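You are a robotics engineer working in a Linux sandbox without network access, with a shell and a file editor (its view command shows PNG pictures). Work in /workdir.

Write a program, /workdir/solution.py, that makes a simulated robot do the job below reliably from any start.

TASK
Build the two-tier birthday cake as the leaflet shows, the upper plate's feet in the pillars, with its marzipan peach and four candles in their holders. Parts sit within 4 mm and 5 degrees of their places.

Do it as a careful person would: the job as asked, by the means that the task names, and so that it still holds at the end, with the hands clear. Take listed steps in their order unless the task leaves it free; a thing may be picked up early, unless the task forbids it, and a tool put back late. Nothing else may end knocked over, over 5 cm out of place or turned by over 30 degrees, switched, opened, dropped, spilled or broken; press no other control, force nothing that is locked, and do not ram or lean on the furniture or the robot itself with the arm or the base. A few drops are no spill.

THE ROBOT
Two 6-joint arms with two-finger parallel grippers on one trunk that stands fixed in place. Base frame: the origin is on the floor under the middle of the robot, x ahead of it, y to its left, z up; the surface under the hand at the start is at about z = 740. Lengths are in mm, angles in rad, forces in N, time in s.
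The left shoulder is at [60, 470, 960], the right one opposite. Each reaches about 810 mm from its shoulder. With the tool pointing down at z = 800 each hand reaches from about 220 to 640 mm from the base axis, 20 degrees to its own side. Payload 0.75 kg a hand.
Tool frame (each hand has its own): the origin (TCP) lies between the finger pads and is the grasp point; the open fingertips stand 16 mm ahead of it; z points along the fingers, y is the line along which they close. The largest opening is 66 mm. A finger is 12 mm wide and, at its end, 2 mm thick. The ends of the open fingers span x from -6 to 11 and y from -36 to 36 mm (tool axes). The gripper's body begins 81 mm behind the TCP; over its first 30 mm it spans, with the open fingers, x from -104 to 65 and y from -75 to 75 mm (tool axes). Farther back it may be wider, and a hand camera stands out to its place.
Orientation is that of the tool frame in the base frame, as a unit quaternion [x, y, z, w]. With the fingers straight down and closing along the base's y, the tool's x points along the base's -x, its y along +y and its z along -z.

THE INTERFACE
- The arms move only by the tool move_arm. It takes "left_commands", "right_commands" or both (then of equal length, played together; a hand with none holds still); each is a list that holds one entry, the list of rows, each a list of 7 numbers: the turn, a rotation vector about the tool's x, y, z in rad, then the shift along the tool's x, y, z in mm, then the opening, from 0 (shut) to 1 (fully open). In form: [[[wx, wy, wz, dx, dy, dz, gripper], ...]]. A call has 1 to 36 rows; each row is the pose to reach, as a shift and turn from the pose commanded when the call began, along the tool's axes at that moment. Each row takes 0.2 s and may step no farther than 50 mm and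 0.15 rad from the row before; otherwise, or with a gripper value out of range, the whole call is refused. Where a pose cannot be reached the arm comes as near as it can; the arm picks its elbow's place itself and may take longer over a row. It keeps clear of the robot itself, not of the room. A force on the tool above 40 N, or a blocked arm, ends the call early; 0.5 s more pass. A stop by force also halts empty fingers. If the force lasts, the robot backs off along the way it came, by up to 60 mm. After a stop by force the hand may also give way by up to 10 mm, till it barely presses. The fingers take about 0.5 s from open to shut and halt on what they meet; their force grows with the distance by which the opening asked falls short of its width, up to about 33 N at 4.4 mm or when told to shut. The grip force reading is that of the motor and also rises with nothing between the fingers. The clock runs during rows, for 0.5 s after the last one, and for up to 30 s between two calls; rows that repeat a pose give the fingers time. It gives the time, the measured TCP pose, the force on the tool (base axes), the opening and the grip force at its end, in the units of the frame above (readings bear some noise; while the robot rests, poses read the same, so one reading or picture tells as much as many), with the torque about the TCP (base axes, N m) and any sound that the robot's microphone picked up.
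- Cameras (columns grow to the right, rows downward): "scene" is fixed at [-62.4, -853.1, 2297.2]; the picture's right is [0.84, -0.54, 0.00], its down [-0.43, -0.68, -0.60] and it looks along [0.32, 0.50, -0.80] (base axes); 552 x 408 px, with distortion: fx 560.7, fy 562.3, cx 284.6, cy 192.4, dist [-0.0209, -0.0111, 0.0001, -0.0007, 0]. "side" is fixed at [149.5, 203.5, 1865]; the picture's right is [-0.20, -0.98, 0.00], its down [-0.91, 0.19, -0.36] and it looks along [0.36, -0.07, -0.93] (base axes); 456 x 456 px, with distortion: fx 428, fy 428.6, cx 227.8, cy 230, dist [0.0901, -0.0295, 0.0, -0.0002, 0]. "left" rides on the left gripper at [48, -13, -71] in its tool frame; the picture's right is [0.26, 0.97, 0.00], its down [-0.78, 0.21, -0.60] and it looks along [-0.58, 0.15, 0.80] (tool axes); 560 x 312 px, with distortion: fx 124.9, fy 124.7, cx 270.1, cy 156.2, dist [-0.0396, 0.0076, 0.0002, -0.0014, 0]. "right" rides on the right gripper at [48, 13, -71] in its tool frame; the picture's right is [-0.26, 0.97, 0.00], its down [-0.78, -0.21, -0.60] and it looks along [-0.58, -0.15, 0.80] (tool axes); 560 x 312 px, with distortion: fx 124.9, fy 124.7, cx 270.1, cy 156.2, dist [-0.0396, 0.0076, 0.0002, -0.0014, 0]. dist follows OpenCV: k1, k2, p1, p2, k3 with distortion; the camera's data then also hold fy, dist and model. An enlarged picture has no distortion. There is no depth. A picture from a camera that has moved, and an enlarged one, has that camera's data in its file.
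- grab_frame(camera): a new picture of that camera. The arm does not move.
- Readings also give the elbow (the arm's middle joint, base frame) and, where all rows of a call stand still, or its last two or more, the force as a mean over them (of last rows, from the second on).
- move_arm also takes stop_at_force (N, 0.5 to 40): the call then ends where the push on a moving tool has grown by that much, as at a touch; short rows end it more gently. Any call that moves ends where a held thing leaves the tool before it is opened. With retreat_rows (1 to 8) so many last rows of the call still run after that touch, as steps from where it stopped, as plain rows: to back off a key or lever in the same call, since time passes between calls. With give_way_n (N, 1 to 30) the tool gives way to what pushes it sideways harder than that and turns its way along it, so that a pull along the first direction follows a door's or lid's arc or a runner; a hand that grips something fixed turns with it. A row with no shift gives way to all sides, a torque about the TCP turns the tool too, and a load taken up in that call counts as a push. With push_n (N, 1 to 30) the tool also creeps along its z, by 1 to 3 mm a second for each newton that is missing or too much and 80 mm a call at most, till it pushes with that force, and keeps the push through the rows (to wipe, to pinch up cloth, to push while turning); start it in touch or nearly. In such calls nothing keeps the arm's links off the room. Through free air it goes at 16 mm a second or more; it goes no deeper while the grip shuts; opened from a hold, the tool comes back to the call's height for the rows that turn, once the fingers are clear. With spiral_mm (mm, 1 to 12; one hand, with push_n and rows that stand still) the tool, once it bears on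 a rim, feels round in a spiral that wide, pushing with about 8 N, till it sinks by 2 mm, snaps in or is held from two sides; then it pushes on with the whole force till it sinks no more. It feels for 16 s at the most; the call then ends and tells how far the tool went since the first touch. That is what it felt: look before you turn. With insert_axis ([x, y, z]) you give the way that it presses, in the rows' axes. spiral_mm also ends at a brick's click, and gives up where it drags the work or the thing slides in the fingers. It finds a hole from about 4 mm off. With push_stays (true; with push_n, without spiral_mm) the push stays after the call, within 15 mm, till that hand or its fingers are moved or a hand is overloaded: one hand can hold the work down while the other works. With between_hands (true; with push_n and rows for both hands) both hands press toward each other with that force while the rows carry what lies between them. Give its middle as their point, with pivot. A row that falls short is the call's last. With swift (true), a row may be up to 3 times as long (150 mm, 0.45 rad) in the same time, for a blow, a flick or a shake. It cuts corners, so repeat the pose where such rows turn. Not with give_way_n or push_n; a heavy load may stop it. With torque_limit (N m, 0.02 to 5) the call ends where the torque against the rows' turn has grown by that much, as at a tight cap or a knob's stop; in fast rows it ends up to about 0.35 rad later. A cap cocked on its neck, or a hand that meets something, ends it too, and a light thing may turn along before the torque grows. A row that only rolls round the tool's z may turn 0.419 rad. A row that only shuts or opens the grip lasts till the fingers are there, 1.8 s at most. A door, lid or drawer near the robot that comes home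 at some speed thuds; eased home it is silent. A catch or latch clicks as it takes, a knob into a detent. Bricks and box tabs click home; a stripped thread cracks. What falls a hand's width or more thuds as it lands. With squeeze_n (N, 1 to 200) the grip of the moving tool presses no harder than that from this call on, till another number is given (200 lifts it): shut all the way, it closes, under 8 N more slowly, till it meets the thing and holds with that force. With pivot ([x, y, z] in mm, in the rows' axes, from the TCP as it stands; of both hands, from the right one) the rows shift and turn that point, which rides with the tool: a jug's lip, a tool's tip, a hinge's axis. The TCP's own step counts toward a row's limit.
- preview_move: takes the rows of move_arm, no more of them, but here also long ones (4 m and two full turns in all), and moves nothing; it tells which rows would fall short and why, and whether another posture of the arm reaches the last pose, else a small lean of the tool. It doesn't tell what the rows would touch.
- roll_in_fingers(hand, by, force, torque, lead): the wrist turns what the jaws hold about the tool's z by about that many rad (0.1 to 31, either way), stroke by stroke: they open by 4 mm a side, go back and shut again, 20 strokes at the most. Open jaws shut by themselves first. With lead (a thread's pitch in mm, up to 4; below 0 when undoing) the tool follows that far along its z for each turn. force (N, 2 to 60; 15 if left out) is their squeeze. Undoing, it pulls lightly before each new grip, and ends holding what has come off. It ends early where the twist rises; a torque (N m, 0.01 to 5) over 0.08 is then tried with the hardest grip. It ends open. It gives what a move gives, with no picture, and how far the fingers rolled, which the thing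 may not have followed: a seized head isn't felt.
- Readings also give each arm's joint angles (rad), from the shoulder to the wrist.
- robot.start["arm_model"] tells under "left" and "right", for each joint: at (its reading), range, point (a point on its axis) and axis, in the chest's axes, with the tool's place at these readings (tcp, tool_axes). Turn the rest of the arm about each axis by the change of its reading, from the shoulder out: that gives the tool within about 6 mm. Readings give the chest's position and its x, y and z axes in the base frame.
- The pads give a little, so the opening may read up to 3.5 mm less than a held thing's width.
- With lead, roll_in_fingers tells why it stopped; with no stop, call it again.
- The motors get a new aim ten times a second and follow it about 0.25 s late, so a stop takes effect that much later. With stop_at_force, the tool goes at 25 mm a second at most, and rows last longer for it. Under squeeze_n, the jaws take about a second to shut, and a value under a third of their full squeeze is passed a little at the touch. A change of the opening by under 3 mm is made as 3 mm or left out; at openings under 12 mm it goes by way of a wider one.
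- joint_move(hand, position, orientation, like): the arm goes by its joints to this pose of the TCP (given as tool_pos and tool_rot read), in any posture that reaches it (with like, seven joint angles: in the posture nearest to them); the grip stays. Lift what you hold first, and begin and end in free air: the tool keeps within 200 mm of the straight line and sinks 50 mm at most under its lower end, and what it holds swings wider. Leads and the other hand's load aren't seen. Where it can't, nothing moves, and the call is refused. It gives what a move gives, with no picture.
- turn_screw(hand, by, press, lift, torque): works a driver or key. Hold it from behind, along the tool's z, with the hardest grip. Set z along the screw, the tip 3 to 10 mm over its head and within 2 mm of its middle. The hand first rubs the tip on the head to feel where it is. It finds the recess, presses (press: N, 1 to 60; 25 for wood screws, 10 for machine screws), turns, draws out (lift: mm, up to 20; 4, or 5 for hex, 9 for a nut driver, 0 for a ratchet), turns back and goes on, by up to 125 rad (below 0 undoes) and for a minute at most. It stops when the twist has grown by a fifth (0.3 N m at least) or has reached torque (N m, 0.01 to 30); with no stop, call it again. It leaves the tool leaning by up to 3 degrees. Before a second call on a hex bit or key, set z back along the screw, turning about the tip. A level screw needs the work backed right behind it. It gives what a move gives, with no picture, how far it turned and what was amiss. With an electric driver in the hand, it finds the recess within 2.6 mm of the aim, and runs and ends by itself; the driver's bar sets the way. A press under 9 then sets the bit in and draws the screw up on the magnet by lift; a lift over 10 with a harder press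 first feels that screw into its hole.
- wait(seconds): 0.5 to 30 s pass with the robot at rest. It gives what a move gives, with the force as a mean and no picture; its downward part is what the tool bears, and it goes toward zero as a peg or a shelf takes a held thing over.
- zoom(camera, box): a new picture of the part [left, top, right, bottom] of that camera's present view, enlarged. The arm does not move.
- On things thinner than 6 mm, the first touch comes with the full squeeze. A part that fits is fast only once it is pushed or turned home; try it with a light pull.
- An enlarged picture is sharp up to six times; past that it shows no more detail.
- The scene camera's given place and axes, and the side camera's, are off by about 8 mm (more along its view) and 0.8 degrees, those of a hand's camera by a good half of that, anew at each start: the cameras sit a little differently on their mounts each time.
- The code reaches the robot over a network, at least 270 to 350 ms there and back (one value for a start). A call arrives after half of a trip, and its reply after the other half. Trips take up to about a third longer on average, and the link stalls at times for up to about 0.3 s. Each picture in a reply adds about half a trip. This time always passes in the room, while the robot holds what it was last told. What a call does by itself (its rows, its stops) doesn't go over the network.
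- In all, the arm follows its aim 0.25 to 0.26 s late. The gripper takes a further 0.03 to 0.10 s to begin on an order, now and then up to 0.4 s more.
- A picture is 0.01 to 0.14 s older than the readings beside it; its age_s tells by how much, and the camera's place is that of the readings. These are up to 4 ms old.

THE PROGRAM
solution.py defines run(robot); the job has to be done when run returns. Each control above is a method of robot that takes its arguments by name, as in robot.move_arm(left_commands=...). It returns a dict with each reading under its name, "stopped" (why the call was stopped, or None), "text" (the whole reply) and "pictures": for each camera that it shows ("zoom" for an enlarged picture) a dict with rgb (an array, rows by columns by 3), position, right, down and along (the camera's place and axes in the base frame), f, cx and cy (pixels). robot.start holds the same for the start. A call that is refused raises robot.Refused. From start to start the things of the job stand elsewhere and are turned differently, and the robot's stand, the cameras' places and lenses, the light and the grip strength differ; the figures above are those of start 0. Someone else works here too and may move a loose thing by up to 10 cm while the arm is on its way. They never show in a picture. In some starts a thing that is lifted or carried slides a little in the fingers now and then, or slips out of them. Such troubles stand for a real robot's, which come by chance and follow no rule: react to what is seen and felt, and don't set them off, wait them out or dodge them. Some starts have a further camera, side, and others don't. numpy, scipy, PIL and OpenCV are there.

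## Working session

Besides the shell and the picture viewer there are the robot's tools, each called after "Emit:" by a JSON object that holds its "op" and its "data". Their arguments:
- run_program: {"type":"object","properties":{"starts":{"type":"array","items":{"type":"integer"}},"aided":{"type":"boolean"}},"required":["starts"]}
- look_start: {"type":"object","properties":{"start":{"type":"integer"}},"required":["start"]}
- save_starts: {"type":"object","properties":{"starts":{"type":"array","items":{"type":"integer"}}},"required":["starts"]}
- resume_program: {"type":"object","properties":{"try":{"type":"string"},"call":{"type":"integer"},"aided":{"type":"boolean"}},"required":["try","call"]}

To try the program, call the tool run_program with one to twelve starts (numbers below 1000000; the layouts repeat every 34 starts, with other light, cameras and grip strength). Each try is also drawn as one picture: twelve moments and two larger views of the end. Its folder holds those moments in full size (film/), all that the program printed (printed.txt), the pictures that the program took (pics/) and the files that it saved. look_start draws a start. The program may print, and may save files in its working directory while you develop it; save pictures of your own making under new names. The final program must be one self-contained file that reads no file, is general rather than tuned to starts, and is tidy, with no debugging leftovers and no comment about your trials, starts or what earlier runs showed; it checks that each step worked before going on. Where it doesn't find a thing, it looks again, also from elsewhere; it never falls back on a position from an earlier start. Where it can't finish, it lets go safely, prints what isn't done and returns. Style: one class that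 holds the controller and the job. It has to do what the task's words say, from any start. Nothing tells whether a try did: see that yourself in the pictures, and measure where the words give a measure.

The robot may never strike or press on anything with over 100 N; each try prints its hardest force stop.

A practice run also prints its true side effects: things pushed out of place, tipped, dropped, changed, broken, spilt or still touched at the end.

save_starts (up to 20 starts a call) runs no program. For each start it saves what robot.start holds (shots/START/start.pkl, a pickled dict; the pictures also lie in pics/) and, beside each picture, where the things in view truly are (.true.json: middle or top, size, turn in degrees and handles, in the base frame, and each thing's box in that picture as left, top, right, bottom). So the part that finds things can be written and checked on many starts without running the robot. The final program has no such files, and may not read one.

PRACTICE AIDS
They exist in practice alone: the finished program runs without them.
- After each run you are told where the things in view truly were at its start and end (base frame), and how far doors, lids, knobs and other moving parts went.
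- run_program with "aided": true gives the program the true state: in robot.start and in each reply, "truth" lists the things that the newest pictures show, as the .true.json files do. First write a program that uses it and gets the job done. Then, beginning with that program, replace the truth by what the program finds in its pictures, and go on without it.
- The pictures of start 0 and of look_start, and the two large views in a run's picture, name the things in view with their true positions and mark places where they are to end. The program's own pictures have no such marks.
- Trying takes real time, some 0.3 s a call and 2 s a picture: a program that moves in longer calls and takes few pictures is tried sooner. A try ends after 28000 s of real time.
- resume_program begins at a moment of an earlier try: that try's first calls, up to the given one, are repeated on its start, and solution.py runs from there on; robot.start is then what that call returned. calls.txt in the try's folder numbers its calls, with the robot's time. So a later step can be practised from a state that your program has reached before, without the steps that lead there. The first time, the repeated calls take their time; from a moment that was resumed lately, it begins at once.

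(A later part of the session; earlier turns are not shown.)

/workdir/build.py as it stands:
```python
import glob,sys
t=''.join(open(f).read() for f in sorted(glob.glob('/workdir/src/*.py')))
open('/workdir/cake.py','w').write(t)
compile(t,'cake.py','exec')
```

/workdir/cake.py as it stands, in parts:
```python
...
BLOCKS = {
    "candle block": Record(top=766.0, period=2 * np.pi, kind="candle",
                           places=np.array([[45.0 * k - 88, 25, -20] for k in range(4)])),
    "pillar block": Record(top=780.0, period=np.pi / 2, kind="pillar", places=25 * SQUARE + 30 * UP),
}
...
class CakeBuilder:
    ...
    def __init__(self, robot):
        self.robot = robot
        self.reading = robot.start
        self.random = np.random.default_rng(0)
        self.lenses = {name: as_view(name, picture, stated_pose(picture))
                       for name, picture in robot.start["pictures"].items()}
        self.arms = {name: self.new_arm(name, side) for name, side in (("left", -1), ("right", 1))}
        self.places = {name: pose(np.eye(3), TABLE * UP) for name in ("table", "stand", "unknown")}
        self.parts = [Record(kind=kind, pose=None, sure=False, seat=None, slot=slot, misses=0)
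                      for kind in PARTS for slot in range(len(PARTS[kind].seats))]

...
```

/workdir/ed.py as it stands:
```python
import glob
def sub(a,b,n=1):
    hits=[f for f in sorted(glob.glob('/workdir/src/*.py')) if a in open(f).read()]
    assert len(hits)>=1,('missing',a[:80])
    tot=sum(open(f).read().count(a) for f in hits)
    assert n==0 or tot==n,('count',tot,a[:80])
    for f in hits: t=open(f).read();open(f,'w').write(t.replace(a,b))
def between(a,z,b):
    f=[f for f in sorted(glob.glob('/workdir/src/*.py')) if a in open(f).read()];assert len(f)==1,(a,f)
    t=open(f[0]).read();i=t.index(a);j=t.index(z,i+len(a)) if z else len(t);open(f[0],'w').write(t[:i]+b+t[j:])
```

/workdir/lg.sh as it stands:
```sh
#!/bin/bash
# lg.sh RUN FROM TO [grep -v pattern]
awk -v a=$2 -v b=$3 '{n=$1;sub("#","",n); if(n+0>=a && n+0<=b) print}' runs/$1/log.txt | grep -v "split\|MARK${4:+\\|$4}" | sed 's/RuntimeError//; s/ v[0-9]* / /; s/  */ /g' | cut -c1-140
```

Emit:
{"op": "run_program", "data": {"starts": [116,102,104,108,110,113]}}

```text
start 116: the program ran to its end; ended at 254 s after 193 calls; force stops 0; side effects: none; picture: runs/052_start116/film.png
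truly, at the start (base frame, mm): cake pillar middle [461.0, 242.0, 803.0], turned -76.0 degrees; cake pillar middle [473.0, 194.0, 803.0], turned -76.0 degrees; cake pillar middle [509.0, 255.0, 803.0], turned -76.0 degrees; cake pillar middle [522.0, 206.0, 803.0], turned -76.0 degrees; small cake middle [676.0, 407.0, 804.0], turned -100.0 degrees; candle holder middle [423.0, -111.0, 748.0], turned -130.0 degrees; birthday candle middle [568.0, -181.0, 776.0], turned -88.0 degrees; candle holder middle [509.0, -112.0, 748.0], turned 81.0 degrees; birthday candle middle [569.0, -226.0, 776.0], turned -88.0 degrees; candle holder middle [483.0, -230.0, 748.0], turned -144.0 degrees; birthday candle middle [570.0, -271.0, 776.0], turned -88.0 degrees; candle holder middle [666.0, -155.0, 748.0], turned 1.0 degrees; birthday candle middle [572.0, -316.0, 776.0], turned -88.0 degrees; marzipan peach middle [421.0, -295.0, 749.0], turned 34.0 degrees; pillar block middle [491.0, 224.0, 760.0], turned -76.0 degrees; large cake middle [579.0, 30.0, 781.0], turned -90.0 degrees
truly, at the end (base frame, mm): cake pillar middle [461.0, 242.0, 803.0], turned -76.0 degrees; cake pillar middle [473.0, 194.0, 803.0], turned -76.0 degrees; cake pillar middle [509.0, 255.0, 803.0], turned -76.0 degrees; cake pillar middle [522.0, 206.0, 803.0], turned -76.0 degrees; small cake middle [676.0, 407.0, 804.0], turned -100.0 degrees; candle holder middle [423.0, -111.0, 748.0], turned -130.0 degrees; candle holder middle [509.0, -112.0, 748.0], turned 81.0 degrees; candle holder middle [483.0, -230.0, 748.0], turned -144.0 degrees; birthday candle middle [570.0, -271.0, 776.0], turned -88.0 degrees; candle holder middle [666.0, -155.0, 748.0], turned 1.0 degrees; birthday candle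 middle [572.0, -316.0, 776.0], turned -88.0 degrees; marzipan peach middle [421.0, -295.0, 749.0], turned 34.0 degrees; candle block middle [545.0, -269.0, 753.0], turned -88.0 degrees; pillar block middle [491.0, 224.0, 760.0], turned -76.0 degrees; peach wedge middle [615.0, -755.0, 751.0], turned -5.0 degrees; birthday cake leaflet middle [831.0, -242.0, 873.0], turned -90.0 degrees
KeyError: 'peach block'

start 102: the program ran to its end; ended at 244 s after 184 calls; force stops 0; side effects: none; picture: runs/052_start102/film.png
truly, at the start (base frame, mm): cake pillar middle [474.0, 350.0, 803.0], turned -91.0 degrees; cake pillar middle [473.0, 300.0, 803.0], turned -91.0 degrees; cake pillar middle [524.0, 349.0, 803.0], turned -91.0 degrees; cake pillar middle [523.0, 299.0, 803.0], turned -91.0 degrees; small cake middle [703.0, 450.0, 804.0], turned -64.0 degrees; candle holder middle [516.0, -359.0, 748.0], turned 93.0 degrees; birthday candle middle [523.0, -86.0, 776.0], turned -85.0 degrees; candle holder middle [598.0, -310.0, 748.0], turned -40.0 degrees; birthday candle middle [527.0, -131.0, 776.0], turned -85.0 degrees; candle holder middle [440.0, -15.0, 748.0], turned 86.0 degrees; birthday candle middle [531.0, -176.0, 776.0], turned -85.0 degrees; candle holder middle [658.0, -225.0, 748.0], turned 80.0 degrees; birthday candle middle [535.0, -220.0, 776.0], turned -85.0 degrees; marzipan peach middle [377.0, -230.0, 749.0], turned 159.0 degrees; candle block middle [506.0, -175.0, 753.0], turned -85.0 degrees; pillar block middle [499.0, 324.0, 760.0], turned -91.0 degrees
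truly, at the end (base frame, mm): cake pillar middle [474.0, 350.0, 803.0], turned -91.0 degrees; cake pillar middle [473.0, 300.0, 803.0], turned -91.0 degrees; cake pillar middle [524.0, 349.0, 803.0], turned -91.0 degrees; cake pillar middle [523.0, 299.0, 803.0], turned -91.0 degrees; small cake middle [703.0, 450.0, 804.0], turned -64.0 degrees; candle holder middle [516.0, -359.0, 748.0], turned 93.0 degrees; birthday candle middle [523.0, -86.0, 776.0], turned -85.0 degrees; candle holder middle [598.0, -310.0, 748.0], turned -40.0 degrees; birthday candle middle [527.0, -131.0, 776.0], turned -85.0 degrees; candle holder middle [440.0, -15.0, 748.0], turned 86.0 degrees; birthday candle middle [531.0, -176.0, 776.0], turned -85.0 degrees; candle holder middle [658.0, -225.0, 748.0], turned 80.0 degrees; birthday candle middle [535.0, -220.0, 776.0], turned -85.0 degrees; marzipan peach middle [377.0, -230.0, 749.0], turned 159.0 degrees; candle block middle [506.0, -175.0, 753.0], turned -85.0 degrees; pillar block middle [499.0, 324.0, 760.0], turned -91.0 degrees
KeyError: 'peach block'

start 104: the program ran to its end; ended at 263 s after 194 calls; force stops 0; side effects: none; picture: runs/052_start104/film.png
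truly, at the start (base frame, mm): cake pillar middle [388.0, 261.0, 803.0], turned -101.0 degrees; cake pillar middle [378.0, 212.0, 803.0], turned -101.0 degrees; cake pillar middle [437.0, 252.0, 803.0], turned -101.0 degrees; cake pillar middle [427.0, 203.0, 803.0], turned -101.0 degrees; small cake middle [485.0, 409.0, 804.0], turned -117.0 degrees; candle holder middle [346.0, -391.0, 748.0], turned -38.0 degrees; birthday candle middle [383.0, -165.0, 776.0], turned -77.0 degrees; candle holder middle [584.0, -203.0, 748.0], turned 17.0 degrees; birthday candle middle [394.0, -209.0, 776.0], turned -77.0 degrees; candle holder middle [559.0, -368.0, 748.0], turned 78.0 degrees; birthday candle middle [404.0, -253.0, 776.0], turned -77.0 degrees; candle holder middle [515.0, -431.0, 748.0], turned 157.0 degrees; birthday candle middle [414.0, -297.0, 776.0], turned -77.0 degrees; marzipan peach middle [482.0, -502.0, 749.0], turned 24.0 degrees; pillar block middle [407.0, 232.0, 760.0], turned -101.0 degrees; large cake middle [529.0, 30.0, 781.0], turned -90.0 degrees
truly, at the end (base frame, mm): cake pillar middle [388.0, 261.0, 803.0], turned -101.0 degrees; cake pillar middle [378.0, 212.0, 803.0], turned -101.0 degrees; cake pillar middle [437.0, 252.0, 803.0], turned -101.0 degrees; cake pillar middle [427.0, 203.0, 803.0], turned -101.0 degrees; small cake middle [485.0, 409.0, 804.0], turned -117.0 degrees; candle holder middle [346.0, -391.0, 748.0], turned -38.0 degrees; birthday candle middle [383.0, -165.0, 776.0], turned -77.0 degrees; candle holder middle [584.0, -203.0, 748.0], turned 17.0 degrees; birthday candle middle [394.0, -209.0, 776.0], turned -77.0 degrees; candle holder middle [559.0, -368.0, 748.0], turned 78.0 degrees; birthday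 candle middle [404.0, -253.0, 776.0], turned -77.0 degrees; candle holder middle [515.0, -431.0, 748.0], turned 157.0 degrees; birthday candle middle [414.0, -297.0, 776.0], turned -77.0 degrees; marzipan peach middle [482.0, -502.0, 749.0], turned 24.0 degrees; candle block middle [379.0, -256.0, 753.0], turned -77.0 degrees; peach wedge middle [565.0, -755.0, 751.0], turned -5.0 degrees
KeyError: 'peach block'

start 108: the program ran to its end; ended at 256 s after 187 calls; force stops 0; side effects: none; picture: runs/052_start108/film.png
truly, at the start (base frame, mm): cake pillar middle [462.0, 284.0, 803.0], turned -111.0 degrees; cake pillar middle [444.0, 237.0, 803.0], turned -111.0 degrees; cake pillar middle [509.0, 266.0, 803.0], turned -111.0 degrees; cake pillar middle [491.0, 220.0, 803.0], turned -111.0 degrees; small cake middle [705.0, 378.0, 804.0], turned -67.0 degrees; candle holder middle [490.0, -173.0, 747.0], turned 15.0 degrees; birthday candle middle [590.0, -139.0, 776.0], turned -94.0 degrees; candle holder middle [542.0, -416.0, 748.0], turned 127.0 degrees; birthday candle middle [587.0, -184.0, 776.0], turned -94.0 degrees; candle holder middle [638.0, -321.0, 748.0], turned 166.0 degrees; birthday candle middle [584.0, -229.0, 776.0], turned -94.0 degrees; candle holder middle [435.0, -336.0, 748.0], turned 173.0 degrees; birthday candle middle [582.0, -274.0, 776.0], turned -94.0 degrees; marzipan peach middle [497.0, -58.0, 754.0], turned -67.0 degrees; pillar block middle [476.0, 252.0, 760.0], turned -111.0 degrees; large cake middle [579.0, 30.0, 781.0], turned -90.0 degrees
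truly, at the end (base frame, mm): cake pillar middle [462.0, 284.0, 803.0], turned -111.0 degrees; cake pillar middle [444.0, 237.0, 803.0], turned -111.0 degrees; cake pillar middle [509.0, 266.0, 803.0], turned -111.0 degrees; cake pillar middle [491.0, 220.0, 803.0], turned -111.0 degrees; small cake middle [705.0, 378.0, 804.0], turned -67.0 degrees; candle holder middle [490.0, -173.0, 747.0], turned 15.0 degrees; birthday candle middle [590.0, -139.0, 776.0], turned -94.0 degrees; candle holder middle [542.0, -416.0, 748.0], turned 127.0 degrees; birthday candle middle [587.0, -184.0, 776.0], turned -94.0 degrees; candle holder middle [638.0, -321.0, 748.0], turned 166.0 degrees; birthday candle middle [584.0, -229.0, 776.0], turned -94.0 degrees; candle holder middle [435.0, -336.0, 748.0], turned 173.0 degrees; birthday candle middle [582.0, -274.0, 776.0], turned -94.0 degrees; marzipan peach middle [497.0, -58.0, 754.0], turned -67.0 degrees; large cake middle [579.0, 30.0, 781.0], turned -90.0 degrees; candle block middle [560.0, -225.0, 753.0], turned -94.0 degrees
KeyError: 'peach block'

start 110: the program ran to its end; ended at 251 s after 190 calls; force stops 0; side effects: none; picture: runs/052_start110/film.png
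truly, at the start (base frame, mm): cake pillar middle [529.0, 338.0, 803.0], turned -89.0 degrees; cake pillar middle [530.0, 288.0, 803.0], turned -89.0 degrees; cake pillar middle [579.0, 339.0, 803.0], turned -89.0 degrees; cake pillar middle [580.0, 289.0, 803.0], turned -89.0 degrees; small cake middle [467.0, 525.0, 804.0], turned -63.0 degrees; candle holder middle [410.0, -55.0, 748.0], turned 70.0 degrees; birthday candle middle [509.0, -63.0, 776.0], turned -90.0 degrees; candle holder middle [350.0, 81.0, 748.0], turned 48.0 degrees; birthday candle middle [509.0, -108.0, 776.0], turned -90.0 degrees; candle holder middle [374.0, -29.0, 748.0], turned -55.0 degrees; birthday candle middle [509.0, -153.0, 776.0], turned -90.0 degrees; candle holder middle [384.0, -136.0, 748.0], turned 5.0 degrees; birthday candle middle [509.0, -198.0, 776.0], turned -90.0 degrees; marzipan peach middle [591.0, -168.0, 749.0], turned 159.0 degrees; large cake middle [529.0, 130.0, 781.0], turned -90.0 degrees; pillar block middle [554.0, 313.0, 760.0], turned -89.0 degrees
truly, at the end (base frame, mm): cake pillar middle [529.0, 338.0, 803.0], turned -89.0 degrees; cake pillar middle [530.0, 288.0, 803.0], turned -89.0 degrees; cake pillar middle [579.0, 339.0, 803.0], turned -89.0 degrees; cake pillar middle [580.0, 289.0, 803.0], turned -89.0 degrees; small cake middle [467.0, 525.0, 804.0], turned -63.0 degrees; candle holder middle [410.0, -55.0, 748.0], turned 70.0 degrees; birthday candle middle [509.0, -63.0, 776.0], turned -90.0 degrees; candle holder middle [350.0, 81.0, 748.0], turned 48.0 degrees; birthday candle middle [509.0, -108.0, 776.0], turned -90.0 degrees; candle holder middle [374.0, -29.0, 748.0], turned -55.0 degrees; birthday candle middle [509.0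, -153.0, 776.0], turned -90.0 degrees; candle holder middle [384.0, -136.0, 748.0], turned 5.0 degrees; birthday candle middle [509.0, -198.0, 776.0], turned -90.0 degrees; marzipan peach middle [591.0, -168.0, 749.0], turned 159.0 degrees; candle block middle [484.0, -150.0, 753.0], turned -90.0 degrees; birthday cake leaflet middle [811.0, -106.0, 873.0], turned -88.0 degrees
KeyError: 'peach block'

start 113: the program ran to its end; ended at 240 s after 187 calls; force stops 0; side effects: none; picture: runs/052_start113/film.png
truly, at the start (base frame, mm): cake pillar middle [442.0, 304.0, 803.0], turned -95.0 degrees; cake pillar middle [438.0, 254.0, 803.0], turned -95.0 degrees; cake pillar middle [492.0, 300.0, 803.0], turned -95.0 degrees; cake pillar middle [488.0, 250.0, 803.0], turned -95.0 degrees; small cake middle [407.0, 451.0, 804.0], turned -66.0 degrees; candle holder middle [486.0, -353.0, 748.0], turned -28.0 degrees; birthday candle middle [509.0, -112.0, 776.0], turned -90.0 degrees; candle holder middle [591.0, -258.0, 747.0], turned -133.0 degrees; birthday candle middle [509.0, -157.0, 776.0], turned -90.0 degrees; candle holder middle [613.0, -177.0, 748.0], turned 68.0 degrees; birthday candle middle [509.0, -202.0, 776.0], turned -90.0 degrees; candle holder middle [419.0, -269.0, 748.0], turned -132.0 degrees; birthday candle middle [509.0, -247.0, 776.0], turned -90.0 degrees; marzipan peach middle [621.0, -283.0, 749.0], turned -99.0 degrees; peach wedge middle [473.0, -705.0, 751.0], turned 0.0 degrees; peach wedge middle [473.0, -760.0, 751.0], turned 4.0 degrees
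truly, at the end (base frame, mm): cake pillar middle [442.0, 304.0, 803.0], turned -95.0 degrees; cake pillar middle [438.0, 254.0, 803.0], turned -95.0 degrees; cake pillar middle [492.0, 300.0, 803.0], turned -95.0 degrees; cake pillar middle [488.0, 250.0, 803.0], turned -95.0 degrees; small cake middle [407.0, 451.0, 804.0], turned -66.0 degrees; candle holder middle [486.0, -353.0, 748.0], turned -28.0 degrees; birthday candle middle [509.0, -112.0, 776.0], turned -90.0 degrees; candle holder middle [591.0, -258.0, 747.0], turned -133.0 degrees; birthday candle middle [509.0, -157.0, 776.0], turned -90.0 degrees; candle holder middle [613.0, -177.0, 748.0], turned 68.0 degrees; birthday candle middle [509.0, -202.0, 776.0], turned -90.0 degrees; candle holder middle [419.0, -269.0, 748.0], turned -132.0 degrees; birthday candle middle [509.0, -247.0, 776.0], turned -90.0 degrees; marzipan peach middle [621.0, -283.0, 749.0], turned -99.0 degrees; birthday cake leaflet middle [752.0, -259.0, 873.0], turned -89.0 degrees; candle block middle [484.0, -200.0, 753.0], turned -90.0 degrees
KeyError: 'peach block'
```

```bash
cd /workdir; python3 - <<'E'
from ed import *
sub('''        self.parts = [Record(kind=kind, pose=None, sure=False, seat=None, slot=slot, misses=0)
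                      for kind in PARTS for slot in range(len(PARTS[kind].seats))]''','''        self.parts = [Record(kind=kind, pose=None, sure=False, seat=None, misses=0,
                             slot=index if kind + " block" in BLOCKS else None)
                      for kind in PARTS for index in range(len(PARTS[kind].seats))]''')
E
python3 build.py
```

```text
(no output)
```

Emit:
{"op": "run_program", "data": {"starts": [116,102,104,108,110,113]}}

```text
start 116: the program ran to its end; ended at 1598 s after 1278 calls; force stops 0; side effects: none; picture: runs/053_start116/film.png
truly, at the start (base frame, mm): cake pillar middle [461.0, 242.0, 803.0], turned -76.0 degrees; cake pillar middle [473.0, 194.0, 803.0], turned -76.0 degrees; cake pillar middle [509.0, 255.0, 803.0], turned -76.0 degrees; cake pillar middle [522.0, 206.0, 803.0], turned -76.0 degrees; small cake middle [676.0, 407.0, 804.0], turned -100.0 degrees; candle holder middle [423.0, -111.0, 748.0], turned -130.0 degrees; birthday candle middle [568.0, -181.0, 776.0], turned -88.0 degrees; candle holder middle [509.0, -112.0, 748.0], turned 81.0 degrees; birthday candle middle [569.0, -226.0, 776.0], turned -88.0 degrees; candle holder middle [483.0, -230.0, 748.0], turned -144.0 degrees; birthday candle middle [570.0, -271.0, 776.0], turned -88.0 degrees; candle holder middle [666.0, -155.0, 748.0], turned 1.0 degrees; birthday candle middle [572.0, -316.0, 776.0], turned -88.0 degrees; marzipan peach middle [421.0, -295.0, 749.0], turned 34.0 degrees; pillar block middle [491.0, 224.0, 760.0], turned -76.0 degrees; large cake middle [579.0, 30.0, 781.0], turned -90.0 degrees
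truly, at the end (base frame, mm): cake pillar middle [537.0, -12.0, 815.0], turned -48.0 degrees; cake pillar middle [537.0, 73.0, 815.0], turned -44.0 degrees; cake pillar middle [622.0, -12.0, 815.0], turned -32.0 degrees; cake pillar middle [622.0, 72.0, 815.0], turned -34.0 degrees; small cake middle [580.0, 29.0, 891.0], turned -90.0 degrees; candle holder middle [612.0, 29.0, 917.0], turned -17.0 degrees; birthday candle middle [612.0, 29.0, 952.0], turned -19.0 degrees; candle holder middle [581.0, 60.0, 917.0], turned -2.0 degrees; birthday candle middle [581.0, -2.0, 952.0], turned -61.0 degrees; candle holder middle [581.0, -2.0, 917.0], turned 177.0 degrees; birthday candle middle [581.0, 60.0, 952.0], turned -41.0 degrees; candle holder middle [550.0, 29.0, 917.0], turned 59.0 degrees; birthday candle middle [550.0, 29.0, 952.0], turned -59.0 degrees; marzipan peach middle [580.0, 29.0, 923.0], turned -142.0 degrees; pillar block middle [491.0, 225.0, 760.0], turned -76.0 degrees; candle block middle [544.0, -270.0, 753.0], turned -88.0 degrees
The cake is built.

start 102: the program ran to its end; ended at 1861 s after 1454 calls; force stops 0; side effects: none; picture: runs/053_start102/film.png
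truly, at the start (base frame, mm): cake pillar middle [474.0, 350.0, 803.0], turned -91.0 degrees; cake pillar middle [473.0, 300.0, 803.0], turned -91.0 degrees; cake pillar middle [524.0, 349.0, 803.0], turned -91.0 degrees; cake pillar middle [523.0, 299.0, 803.0], turned -91.0 degrees; small cake middle [703.0, 450.0, 804.0], turned -64.0 degrees; candle holder middle [516.0, -359.0, 748.0], turned 93.0 degrees; birthday candle middle [523.0, -86.0, 776.0], turned -85.0 degrees; candle holder middle [598.0, -310.0, 748.0], turned -40.0 degrees; birthday candle middle [527.0, -131.0, 776.0], turned -85.0 degrees; candle holder middle [440.0, -15.0, 748.0], turned 86.0 degrees; birthday candle middle [531.0, -176.0, 776.0], turned -85.0 degrees; candle holder middle [658.0, -225.0, 748.0], turned 80.0 degrees; birthday candle middle [535.0, -220.0, 776.0], turned -85.0 degrees; marzipan peach middle [377.0, -230.0, 749.0], turned 159.0 degrees; candle block middle [506.0, -175.0, 753.0], turned -85.0 degrees; pillar block middle [499.0, 324.0, 760.0], turned -91.0 degrees
truly, at the end (base frame, mm): cake pillar middle [537.0, 122.0, 815.0], turned -134.0 degrees; cake pillar middle [621.0, 122.0, 815.0], turned -46.0 degrees; cake pillar middle [622.0, 37.0, 815.0], turned -40.0 degrees; cake pillar middle [536.0, 37.0, 815.0], turned -74.0 degrees; small cake middle [579.0, 79.0, 891.0], turned -90.0 degrees; candle holder middle [610.0, 79.0, 917.0], turned 123.0 degrees; birthday candle middle [578.0, 48.0, 952.0], turned -73.0 degrees; candle holder middle [578.0, 48.0, 917.0], turned 160.0 degrees; birthday candle middle [610.0, 79.0, 952.0], turned -38.0 degrees; candle holder middle [579.0, 110.0, 917.0], turned -4.0 degrees; birthday candle middle [580.0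, 110.0, 952.0], turned -51.0 degrees; candle holder middle [547.0, 79.0, 917.0], turned 64.0 degrees; birthday candle middle [547.0, 79.0, 952.0], turned -2.0 degrees; marzipan peach middle [578.0, 79.0, 923.0], turned -94.0 degrees; pillar block middle [500.0, 327.0, 760.0], turned -92.0 degrees; candle block middle [506.0, -176.0, 753.0], turned -85.0 degrees
#327 v69 SETBACK RuntimeError('the pillar slipped out of the left hand') ['fill', 'insert', 'check_move']
 The cake is built.

start 104: the program ran to its end; ended at 1881 s after 1410 calls; force stops 0; side effects: none; picture: runs/053_start104/film.png
truly, at the start (base frame, mm): cake pillar middle [388.0, 261.0, 803.0], turned -101.0 degrees; cake pillar middle [378.0, 212.0, 803.0], turned -101.0 degrees; cake pillar middle [437.0, 252.0, 803.0], turned -101.0 degrees; cake pillar middle [427.0, 203.0, 803.0], turned -101.0 degrees; small cake middle [485.0, 409.0, 804.0], turned -117.0 degrees; candle holder middle [346.0, -391.0, 748.0], turned -38.0 degrees; birthday candle middle [383.0, -165.0, 776.0], turned -77.0 degrees; candle holder middle [584.0, -203.0, 748.0], turned 17.0 degrees; birthday candle middle [394.0, -209.0, 776.0], turned -77.0 degrees; candle holder middle [559.0, -368.0, 748.0], turned 78.0 degrees; birthday candle middle [404.0, -253.0, 776.0], turned -77.0 degrees; candle holder middle [515.0, -431.0, 748.0], turned 157.0 degrees; birthday candle middle [414.0, -297.0, 776.0], turned -77.0 degrees; marzipan peach middle [482.0, -502.0, 749.0], turned 24.0 degrees; pillar block middle [407.0, 232.0, 760.0], turned -101.0 degrees; large cake middle [529.0, 30.0, 781.0], turned -90.0 degrees
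truly, at the end (base frame, mm): cake pillar middle [572.0, -12.0, 815.0], turned -28.0 degrees; cake pillar middle [487.0, -12.0, 815.0], turned -60.0 degrees; cake pillar middle [572.0, 73.0, 815.0], turned -97.0 degrees; cake pillar middle [487.0, 73.0, 815.0], turned -75.0 degrees; small cake middle [530.0, 31.0, 891.0], turned -90.0 degrees; candle holder middle [562.0, 31.0, 917.0], turned -155.0 degrees; birthday candle middle [499.0, 30.0, 952.0], turned -174.0 degrees; candle holder middle [499.0, 31.0, 917.0], turned 72.0 degrees; birthday candle middle [561.0, 31.0, 952.0], turned -100.0 degrees; candle holder middle [531.0, 62.0, 917.0], turned 68.0 degrees; birthday candle middle [530.0, 0.0, 952.0], turned -109.0 degrees; candle holder middle [530.0, 1.0, 917.0], turned -177.0 degrees; birthday candle middle [531.0, 62.0, 952.0], turned -162.0 degrees; marzipan peach middle [530.0, 31.0, 923.0], turned -80.0 degrees; wooden riser middle [486.0, 408.0, 763.0], turned -116.0 degrees; candle block middle [380.0, -255.0, 753.0], turned -77.0 degrees
#305 v68 SETBACK RuntimeError('the pillar does not go into its seat') ['fill', 'insert']
 #394 v79 SETBACK RuntimeError('the pillar slipped out of the left hand') ['fill', 'insert', 'check_move']
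 #911 v149 SETBACK RuntimeError('the holder does not lie as it did') ['fill', 'fetch', 'pick']
 The cake is built.

start 108: the program ran to its end; ended at 2008 s after 1539 calls; force stops 0; side effects: none; picture: runs/053_start108/film.png
truly, at the start (base frame, mm): cake pillar middle [462.0, 284.0, 803.0], turned -111.0 degrees; cake pillar middle [444.0, 237.0, 803.0], turned -111.0 degrees; cake pillar middle [509.0, 266.0, 803.0], turned -111.0 degrees; cake pillar middle [491.0, 220.0, 803.0], turned -111.0 degrees; small cake middle [705.0, 378.0, 804.0], turned -67.0 degrees; candle holder middle [490.0, -173.0, 747.0], turned 15.0 degrees; birthday candle middle [590.0, -139.0, 776.0], turned -94.0 degrees; candle holder middle [542.0, -416.0, 748.0], turned 127.0 degrees; birthday candle middle [587.0, -184.0, 776.0], turned -94.0 degrees; candle holder middle [638.0, -321.0, 748.0], turned 166.0 degrees; birthday candle middle [584.0, -229.0, 776.0], turned -94.0 degrees; candle holder middle [435.0, -336.0, 748.0], turned 173.0 degrees; birthday candle middle [582.0, -274.0, 776.0], turned -94.0 degrees; marzipan peach middle [497.0, -58.0, 754.0], turned -67.0 degrees; pillar block middle [476.0, 252.0, 760.0], turned -111.0 degrees; large cake middle [579.0, 30.0, 781.0], turned -90.0 degrees
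truly, at the end (base frame, mm): cake pillar middle [622.0, 73.0, 815.0], turned -35.0 degrees; cake pillar middle [537.0, 73.0, 815.0], turned -76.0 degrees; cake pillar middle [622.0, -12.0, 815.0], turned -27.0 degrees; cake pillar middle [537.0, -12.0, 815.0], turned -82.0 degrees; small cake middle [581.0, 30.0, 891.0], turned -90.0 degrees; candle holder middle [581.0, -1.0, 917.0], turned 17.0 degrees; birthday candle middle [612.0, 30.0, 952.0], turned -84.0 degrees; candle holder middle [612.0, 30.0, 917.0], turned 43.0 degrees; birthday candle middle [581.0, -1.0, 952.0], turned -86.0 degrees; candle holder middle [550.0, 30.0, 917.0], turned 118.0 degrees; birthday candle middle [580.0, 62.0, 952.0], turned -77.0 degrees; candle holder middle [580.0, 61.0, 917.0], turned 7.0 degrees; birthday candle middle [550.0, 30.0, 952.0], turned -56.0 degrees; marzipan peach middle [581.0, 30.0, 923.0], turned -180.0 degrees; pillar block middle [475.0, 253.0, 760.0], turned -110.0 degrees; candle block middle [560.0, -226.0, 753.0], turned -94.0 degrees
#632 v107 SETBACK RuntimeError('the peach slipped out of the right hand') ['fill', 'insert', 'check_move']
 #910 v145 SETBACK RuntimeError('the holder slipped out of the right hand') ['fill', 'insert', 'check_move']
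 #1401 v222 SETBACK RuntimeError('the candle does not go into its seat') ['fill', 'insert']
 The cake is built.

start 110: the program ran to its end; ended at 2129 s after 1586 calls; force stops 0; side effects: none; picture: runs/053_start110/film.png
truly, at the start (base frame, mm): cake pillar middle [529.0, 338.0, 803.0], turned -89.0 degrees; cake pillar middle [530.0, 288.0, 803.0], turned -89.0 degrees; cake pillar middle [579.0, 339.0, 803.0], turned -89.0 degrees; cake pillar middle [580.0, 289.0, 803.0], turned -89.0 degrees; small cake middle [467.0, 525.0, 804.0], turned -63.0 degrees; candle holder middle [410.0, -55.0, 748.0], turned 70.0 degrees; birthday candle middle [509.0, -63.0, 776.0], turned -90.0 degrees; candle holder middle [350.0, 81.0, 748.0], turned 48.0 degrees; birthday candle middle [509.0, -108.0, 776.0], turned -90.0 degrees; candle holder middle [374.0, -29.0, 748.0], turned -55.0 degrees; birthday candle middle [509.0, -153.0, 776.0], turned -90.0 degrees; candle holder middle [384.0, -136.0, 748.0], turned 5.0 degrees; birthday candle middle [509.0, -198.0, 776.0], turned -90.0 degrees; marzipan peach middle [591.0, -168.0, 749.0], turned 159.0 degrees; large cake middle [529.0, 130.0, 781.0], turned -90.0 degrees; pillar block middle [554.0, 313.0, 760.0], turned -89.0 degrees
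truly, at the end (base frame, mm): cake pillar middle [487.0, 172.0, 815.0], turned -91.0 degrees; cake pillar middle [571.0, 88.0, 815.0], turned -91.0 degrees; cake pillar middle [486.0, 88.0, 815.0], turned -88.0 degrees; cake pillar middle [571.0, 172.0, 815.0], turned -87.0 degrees; small cake middle [529.0, 130.0, 891.0], turned -90.0 degrees; candle holder middle [529.0, 161.0, 917.0], turned 45.0 degrees; birthday candle middle [560.0, 130.0, 952.0], turned -139.0 degrees; candle holder middle [560.0, 130.0, 917.0], turned -49.0 degrees; birthday candle middle [528.0, 161.0, 952.0], turned -156.0 degrees; candle holder middle [529.0, 100.0, 917.0], turned 154.0 degrees; birthday candle middle [529.0, 100.0, 952.0], turned -41.0 degrees; candle holder middle [498.0, 130.0, 917.0], turned 32.0 degrees; birthday candle middle [498.0, 130.0, 952.0], turned 1.0 degrees; marzipan peach middle [529.0, 131.0, 923.0], turned 153.0 degrees; wooden riser middle [468.0, 526.0, 763.0], turned -62.0 degrees; pillar block middle [554.0, 313.0, 760.0], turned -89.0 degrees
#852 v141 SETBACK RuntimeError('the holder slipped out of the right hand') ['fill', 'insert', 'check_move']
 #1294 v205 SETBACK RuntimeError('the candle slipped out of the right hand') ['fill', 'insert', 'check_move']
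 The cake is built.

start 113: the program ran to its end; ended at 2353 s after 1844 calls; force stops 0; side effects: none; picture: runs/053_start113/film.png
truly, at the start (base frame, mm): cake pillar middle [442.0, 304.0, 803.0], turned -95.0 degrees; cake pillar middle [438.0, 254.0, 803.0], turned -95.0 degrees; cake pillar middle [492.0, 300.0, 803.0], turned -95.0 degrees; cake pillar middle [488.0, 250.0, 803.0], turned -95.0 degrees; small cake middle [407.0, 451.0, 804.0], turned -66.0 degrees; candle holder middle [486.0, -353.0, 748.0], turned -28.0 degrees; birthday candle middle [509.0, -112.0, 776.0], turned -90.0 degrees; candle holder middle [591.0, -258.0, 747.0], turned -133.0 degrees; birthday candle middle [509.0, -157.0, 776.0], turned -90.0 degrees; candle holder middle [613.0, -177.0, 748.0], turned 68.0 degrees; birthday candle middle [509.0, -202.0, 776.0], turned -90.0 degrees; candle holder middle [419.0, -269.0, 748.0], turned -132.0 degrees; birthday candle middle [509.0, -247.0, 776.0], turned -90.0 degrees; marzipan peach middle [621.0, -283.0, 749.0], turned -99.0 degrees; peach wedge middle [473.0, -705.0, 751.0], turned 0.0 degrees; peach wedge middle [473.0, -760.0, 751.0], turned 4.0 degrees
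truly, at the end (base frame, mm): cake pillar middle [572.0, 38.0, 815.0], turned -130.0 degrees; cake pillar middle [571.0, 123.0, 815.0], turned -130.0 degrees; cake pillar middle [486.0, 123.0, 815.0], turned -5.0 degrees; cake pillar middle [487.0, 38.0, 815.0], turned -177.0 degrees; small cake middle [529.0, 82.0, 891.0], turned -180.0 degrees; candle holder middle [529.0, 113.0, 917.0], turned 23.0 degrees; birthday candle middle [560.0, 83.0, 952.0], turned -24.0 degrees; candle holder middle [560.0, 82.0, 917.0], turned 27.0 degrees; birthday candle middle [529.0, 50.0, 952.0], turned -60.0 degrees; candle holder middle [498.0, 82.0, 917.0], turned 72.0 degrees; birthday candle middle [498.0, 82.0, 952.0], turned 147.0 degrees; candle holder middle [529.0, 50.0, 917.0], turned 168.0 degrees; birthday candle middle [529.0, 114.0, 952.0], turned -54.0 degrees; marzipan peach middle [529.0, 82.0, 923.0], turned -32.0 degrees; wooden riser middle [408.0, 453.0, 763.0], turned -67.0 degrees; pillar block middle [465.0, 278.0, 760.0], turned -94.0 degrees
#698 v110 SETBACK RuntimeError('the peach slipped out of the right hand') ['fill', 'insert', 'check_move']
 #1329 v197 SETBACK RuntimeError('the candle slipped out of the right hand') ['fill', 'insert', 'check_move']
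 #1464 v222 SETBACK RuntimeError('the candle does not go into its seat') ['fill', 'insert']
 #1550 v238 SETBACK RuntimeError('the candle is not home in its seat') ['fill', 'insert']
 The cake is built.
```

```bash
cd /workdir; cp -r src src_053; ./lg.sh 053_start104 268 325 confirm; echo; ./lg.sh 051_start85 435 495 confirm; echo; ./lg.sh 053_start108 1368 1425 confirm; echo;  ./lg.sh 051_start87 1140 1195 confirm; echo; ./lg.sh 053_start113 1330 1720 "confirm holder\|confirm peach" | grep -v "^#[0-9]* at \[ \?-\?[01]\.[0-9]* *-\?[01]\.[0-9]* *-\?[01]\." | cut -c1-120
```

```text
#283 seat slid [ 0.4 -0.3] trims [0. 0. 0.] [-0. -0. -0.] [0.24 0.76]
#288 f13 sight_load pillar [566.2, -14.3, 930.3] t1.4@-69 [0.67 0.68] d [ 0.2 -0.2 0.3]
#293 f14 sight_load pillar [566.8, -12.7, 928.4] t0.2@-70 [0.66 0.67] d [ 0.1 0.1 -0.2]
#298 at [-0.4 -0.2 -0.6] 0.2
#299 at [0.3 0. 0.6] 0.1
#300 at [ 0.6 -0.3 3.1] 0.3
#301 at [-0.4 -0. -0. ] 0.1
#302 at [-0.1 0.5 -1.2] 0.4
#305 f15 sight_load pillar [566.7, -13.1, 885.8] t1.7@-66 [0.61 0.67] d [ 0.3 -0.5 -0.1]
#305 SETBACK ('the pillar does not go into its seat') ['fill', 'insert']
#324 track large cake [-0.46 0.11 0. -0.04] [0.87 0.82]
#324 INSERT pillar 2 head -21 [565.78 -13.2 822. ] [ 0.91 0.84 1.22 1.5 -0.53 -1.25]

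#449 seat slid [-0.3 -2.1] trims [-0.9 -0. -0.9] [ 0.1 -0.6 -0.8] [0.53 0.72]
#454 f27 sight_load pillar [489.5, 123.3, 927.6] t1.8@-33 [0.59 0.59] d [-0.6 -0.5 -0.1]
#459 f28 sight_load pillar [490.2, 122.5, 929.0] t0.1@-116 [0.61 0.6 ] d [-0.5 0.1 -0.2]
#465 at [0.4 0.5 0.5] 0.2
#466 at [-0.2 0.6 -1.3] 0.4
#467 at [0.7 0.3 1.2] 0.6
#468 at [1. 1.3 0.2] 0.5
#469 at [ 0.7 1.5 -0.5] 0.4
#472 f29 sight_load pillar [491.3, 124.0, 887.5] t1.5@-20 [0.51 0.64] d [0.5 0. 1.1]
#472 SETBACK ('the pillar does not go into its seat') ['fill', 'insert']
#490 track large cake [0.28 2.23 0. 0.42] [0.69 0.77]
#490 INSERT pillar 1 head -14 [489.96 124.36 822. ] [ 0.86 0.47 1.94 -1.99 0.67 2.41]

#1373 gap 4.6 24.2
#1373 INSERT candle 1 head 24 [581.99 59.44 922.05] [ 0.92 0.9 0.92 -1.47 0.48 1.57]
#1386 seat slid [-0. -0.2] trims [-0. 0. -0.] [0.1 0. 0.1] [0.44 0.45]
#1391 f83 sight_load candle [583.4, 57.7, 986.3] t1.6@-15 [0.43 0.38] d [ 0.7 -0.6 1.3]
#1396 at [-0.8 0.3 -0.3] 0.4
#1397 at [-0.3 -0.2 -0.6] 0.3
#1398 at [-0.1 -0.7 0.4] 0.1
#1401 f84 sight_load candle [583.8, 56.2, 958.7] t11.5@-63 [0.61 0.29] d [ 1.3 -2.2 -5.4]
#1401 SETBACK ('the candle does not go into its seat') ['fill', 'insert']
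#1423 track small cake [0.21 0.07 0.1 0.1 ] [0.52 0.51]
#1423 INSERT candle 1 head 24 [582.13 59.33 922.15] [ 0.92 0.9 0.94 -1.52 0.48 1.6 ]

#1142 gap 4.4 33.4
#1142 INSERT candle 0 head 30 [581.39 103.12 921.95] [ 0.92 1.05 0.63 -1.12 0.43 1.27]
#1156 seat slid [0.1 0.2] trims [ 0.1 -0. 0.1] [-0.3 -0.1 -0.4] [0.42 0.5 ]
#1161 f72 sight_load candle [581.0, 103.2, 994.8] t1.4@-70 [0.51 0.47] d [-0.2 0. 0.8]
#1166 at [ 1.8 -0.8 2.5] 0.6
#1168 at [ 1.1 -0.8 3.4] 0.3
#1170 at [ 0.9 -0.3 5.8] 0.9
#1173 f73 sight_load candle [583.1, 102.4, 970.8] t0.7@-163 [0.63 0.54] d [-0.2 0. -1.1]
#1173 SETBACK ('the candle does not go into its seat') ['fill', 'insert']
#1194 track small cake [-0.5 1.4 0.26 -0.1 ] [0.5 0.54]

#1346 track small cake [ 0.25 -0.8 0.44 0.2 ] [0.56 0.54]
#1346 f78 confirm candle [554.6, 74.7, 961.3] t0.0@0 [0.28 0.59] d [-0.2 -0.8 -0.9]
#1346 f83 inspect candle [522.9, 44.0, 961.8] t0.0@0 [0.2 0.69] d [-0.9 -0.6 -0.4]
#1346 f84 inspect candle [522.3, 105.0, 962.4] t0.0@0 [0.07 0.03] d [-1.5 -1.6 0.2]
#1346 f85 inspect candle [493.5, 75.9, 960.2] t0.0@0 [0.07 0.17] d [ 0.7 0.3 -2. ]
#1417 PICK candle right [503.4, -205.3, 786.0] t0.0@0 worth 4.49 w6.0 slope 25 inpart 25 head -24 camup False
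#1427 f86 pick candle [503.3, -205.6, 786.1] t0.0@-0 [0.72] d [-0.1 -0.3 0.1]
#1436 gap 4.4 33.1
#1436 INSERT candle 0 head 12 [523.74 44.6 922.26] [ 1.02 0.82 0.95 -1.13 0.8 1.39]
#1448 seat slid [-1. 1.2] trims [-0.1 0.7 -0.8] [-0.2 -0.1 -0.2] [0.39 0.4 ]
#1453 f87 sight_load candle [522.6, 46.7, 988.6] t1.0@-124 [0.31 0.4 ] d [-0.5 -0.1 0.2]
#1459 at [ 1.1 -1.2 3.9] 0.4
#1460 at [ 1.4 -1.1 4.2] 0.7
#1461 at [ 1.3 -1.4 3.7] 0.8
#1464 f88 sight_load candle [525.1, 44.7, 967.8] t1.7@129 [0.56 0.58] d [-0. 0.4 -2.5]
#1464 SETBACK ('the candle does not go into its seat') ['fill', 'insert']
#1483 track small cake [ 1.17 1.19 -0.35 -0.18] [0.57 0.56]
#1483 f89 confirm candle [555.2, 77.2, 960.2] t0.0@0 [0.4 0.45] d [ 0.3 -0.7 -1.7]
#1483 INSERT candle 0 head 15 [523.81 47.01 921.91] [ 1.01 0.8 0.98 -1.11 0.74 1.35]
#1501 seat slid [-1. 1.4] trims [-0.2 0.9 -1.2] [-0.3 -0.2 -0.5] [0.46 0.4 ]
#1506 f94 sight_load candle [523.6, 48.7, 986.3] t1.6@-171 [0.37 0.39] d [ 1. 0.3 -2.8]
#1511 f95 sight_load candle [523.0, 47.8, 987.0] t4.8@178 [0.32 0.38] d [-0.8 0.2 -0.1]
#1516 f96 sight_load candle [523.2, 47.3, 990.7] t3.5@-149 [0.33 0.41] d [-0.5 -0.5 0.4]
#1525 at [0.2 0.9 3.1] 0.5
#1529 f97 sight_load candle [529.0, 49.5, 970.1] t6.6@8 [0.53 0.62] d [5.2 0.9 4. ]
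#1529 release [524.2, 48.6, 925.5] t0.6@-171
 #1530 SOUND heard: thud
#1536 f98 confirm candle [522.4, 53.4, 956.2] t6.0@90 [0.58 0.68] d [-0.4 5.1 -5.8]
#1550 f99 study candle [522.8, 52.5, 960.3] t6.1@88 [0.46 0.57] d [ 0.4 -0.9 4.1]
#1550 f100 study candle [522.8, 52.5, 960.3] t6.6@83 [0.45 0.56] d [-0.3 -0.2 -0.3]
#1550 SETBACK ('the candle is not home in its seat') ['fill', 'insert']
#1559 track small cake [ 2.17 -0.55 -0.33 0.13] [0.46 0.5 ]
#1559 f101 confirm candle [557.2, 80.0, 962.0] t0.0@0 [0.26 0.44] d [1.1 1.3 0.4]
#1559 f106 inspect candle [524.5, 52.7, 960.5] t0.0@0 [0.16 0.4 ] d [-0.5 4.9 -1.1]
#1559 f107 inspect candle [525.7, 108.4, 961.0] t0.0@0 [0.08 0.14] d [ 0.5 -1.5 -0.6]
#1559 f108 inspect candle [494.5, 78.4, 959.7] t0.0@0 [0.06 0.06] d [ 0.4 -0.6 -1.9]
#1559 f109 confirm candle [524.5, 52.7, 960.5] t0.0@0 [0.16 0.4 ] d [-0.5 4.9 -1.1]
#1566 f110 study candle [523.2, 52.1, 961.2] t5.8@84 [0.25 0.55] d [-1.3 -0.6 0.8]
#1566 f111 study candle [523.8, 55.8, 963.5] t57.6@-95 [0.17 0.42] d [ 0. 0. -0.1]
#1571 f112 study candle [523.1, 52.9, 961.1] t6.9@87 [0.22 0.52 0.58] d [-1.4 0.2 0.7]
#1571 f113 study candle [523.2, 53.0, 961.1] t6.6@86 [0.21 0.5 0.56] d [-0. 0.2 0. ]
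#1646 f114 study candle [423.0, -60.9, 743.4] t90.4@52 [0.88 0.77] d [ -7. -10.9 0.4]
#1646 f115 study candle [422.9, -61.0, 743.4] t90.5@51 [0.89 0.77] d [0. 0. 0.]
#1646 PICK candle left [523.1, 52.9, 961.1] t6.9@87 worth 3.73 w6.0 slope 18 inpart 25 head -83 camup False
#1656 f116 pick candle [522.8, 52.8, 961.1] t6.9@87 [0.7] d [-0.3 -0.1 -0. ]
#1667 gap 4.8 32.9
#1667 INSERT candle 0 head -78 [525.01 47.84 921.59] [ 0.52 0.56 1.43 1.35 0.72 -1.74]
#1679 seat slid [-0.7 0.7] trims [-0.1 0.2 -0.4] [-0. -0.1 -0.1] [0.45 0.44]
#1684 f117 sight_load candle [524.3, 48.8, 988.9] t0.6@164 [0.41 0.39] d [0.1 0.4 0.7]
#1697 f118 sight_load candle [524.1, 47.7, 961.6] t0.5@-102 [0.5 0.58] d [ 0.2 -0.4 -1.4]
#1697 release [523.4, 48.5, 922.5] t0.4@-39
#1704 f119 confirm candle [523.6, 47.6, 958.6] t0.6@-72 [0.72 0.69] d [-0.7 -0.9 -3. ]
#1704 PICK candle right [503.7, -249.1, 786.0] t0.0@0 worth 4.40 w6.0 slope 15 inpart 15 head -6 camup False
#1712 f120 pick candle [503.6, -250.1, 785.9] t0.0@0 [0.67] d [-0.1 -1. -0.1]
```

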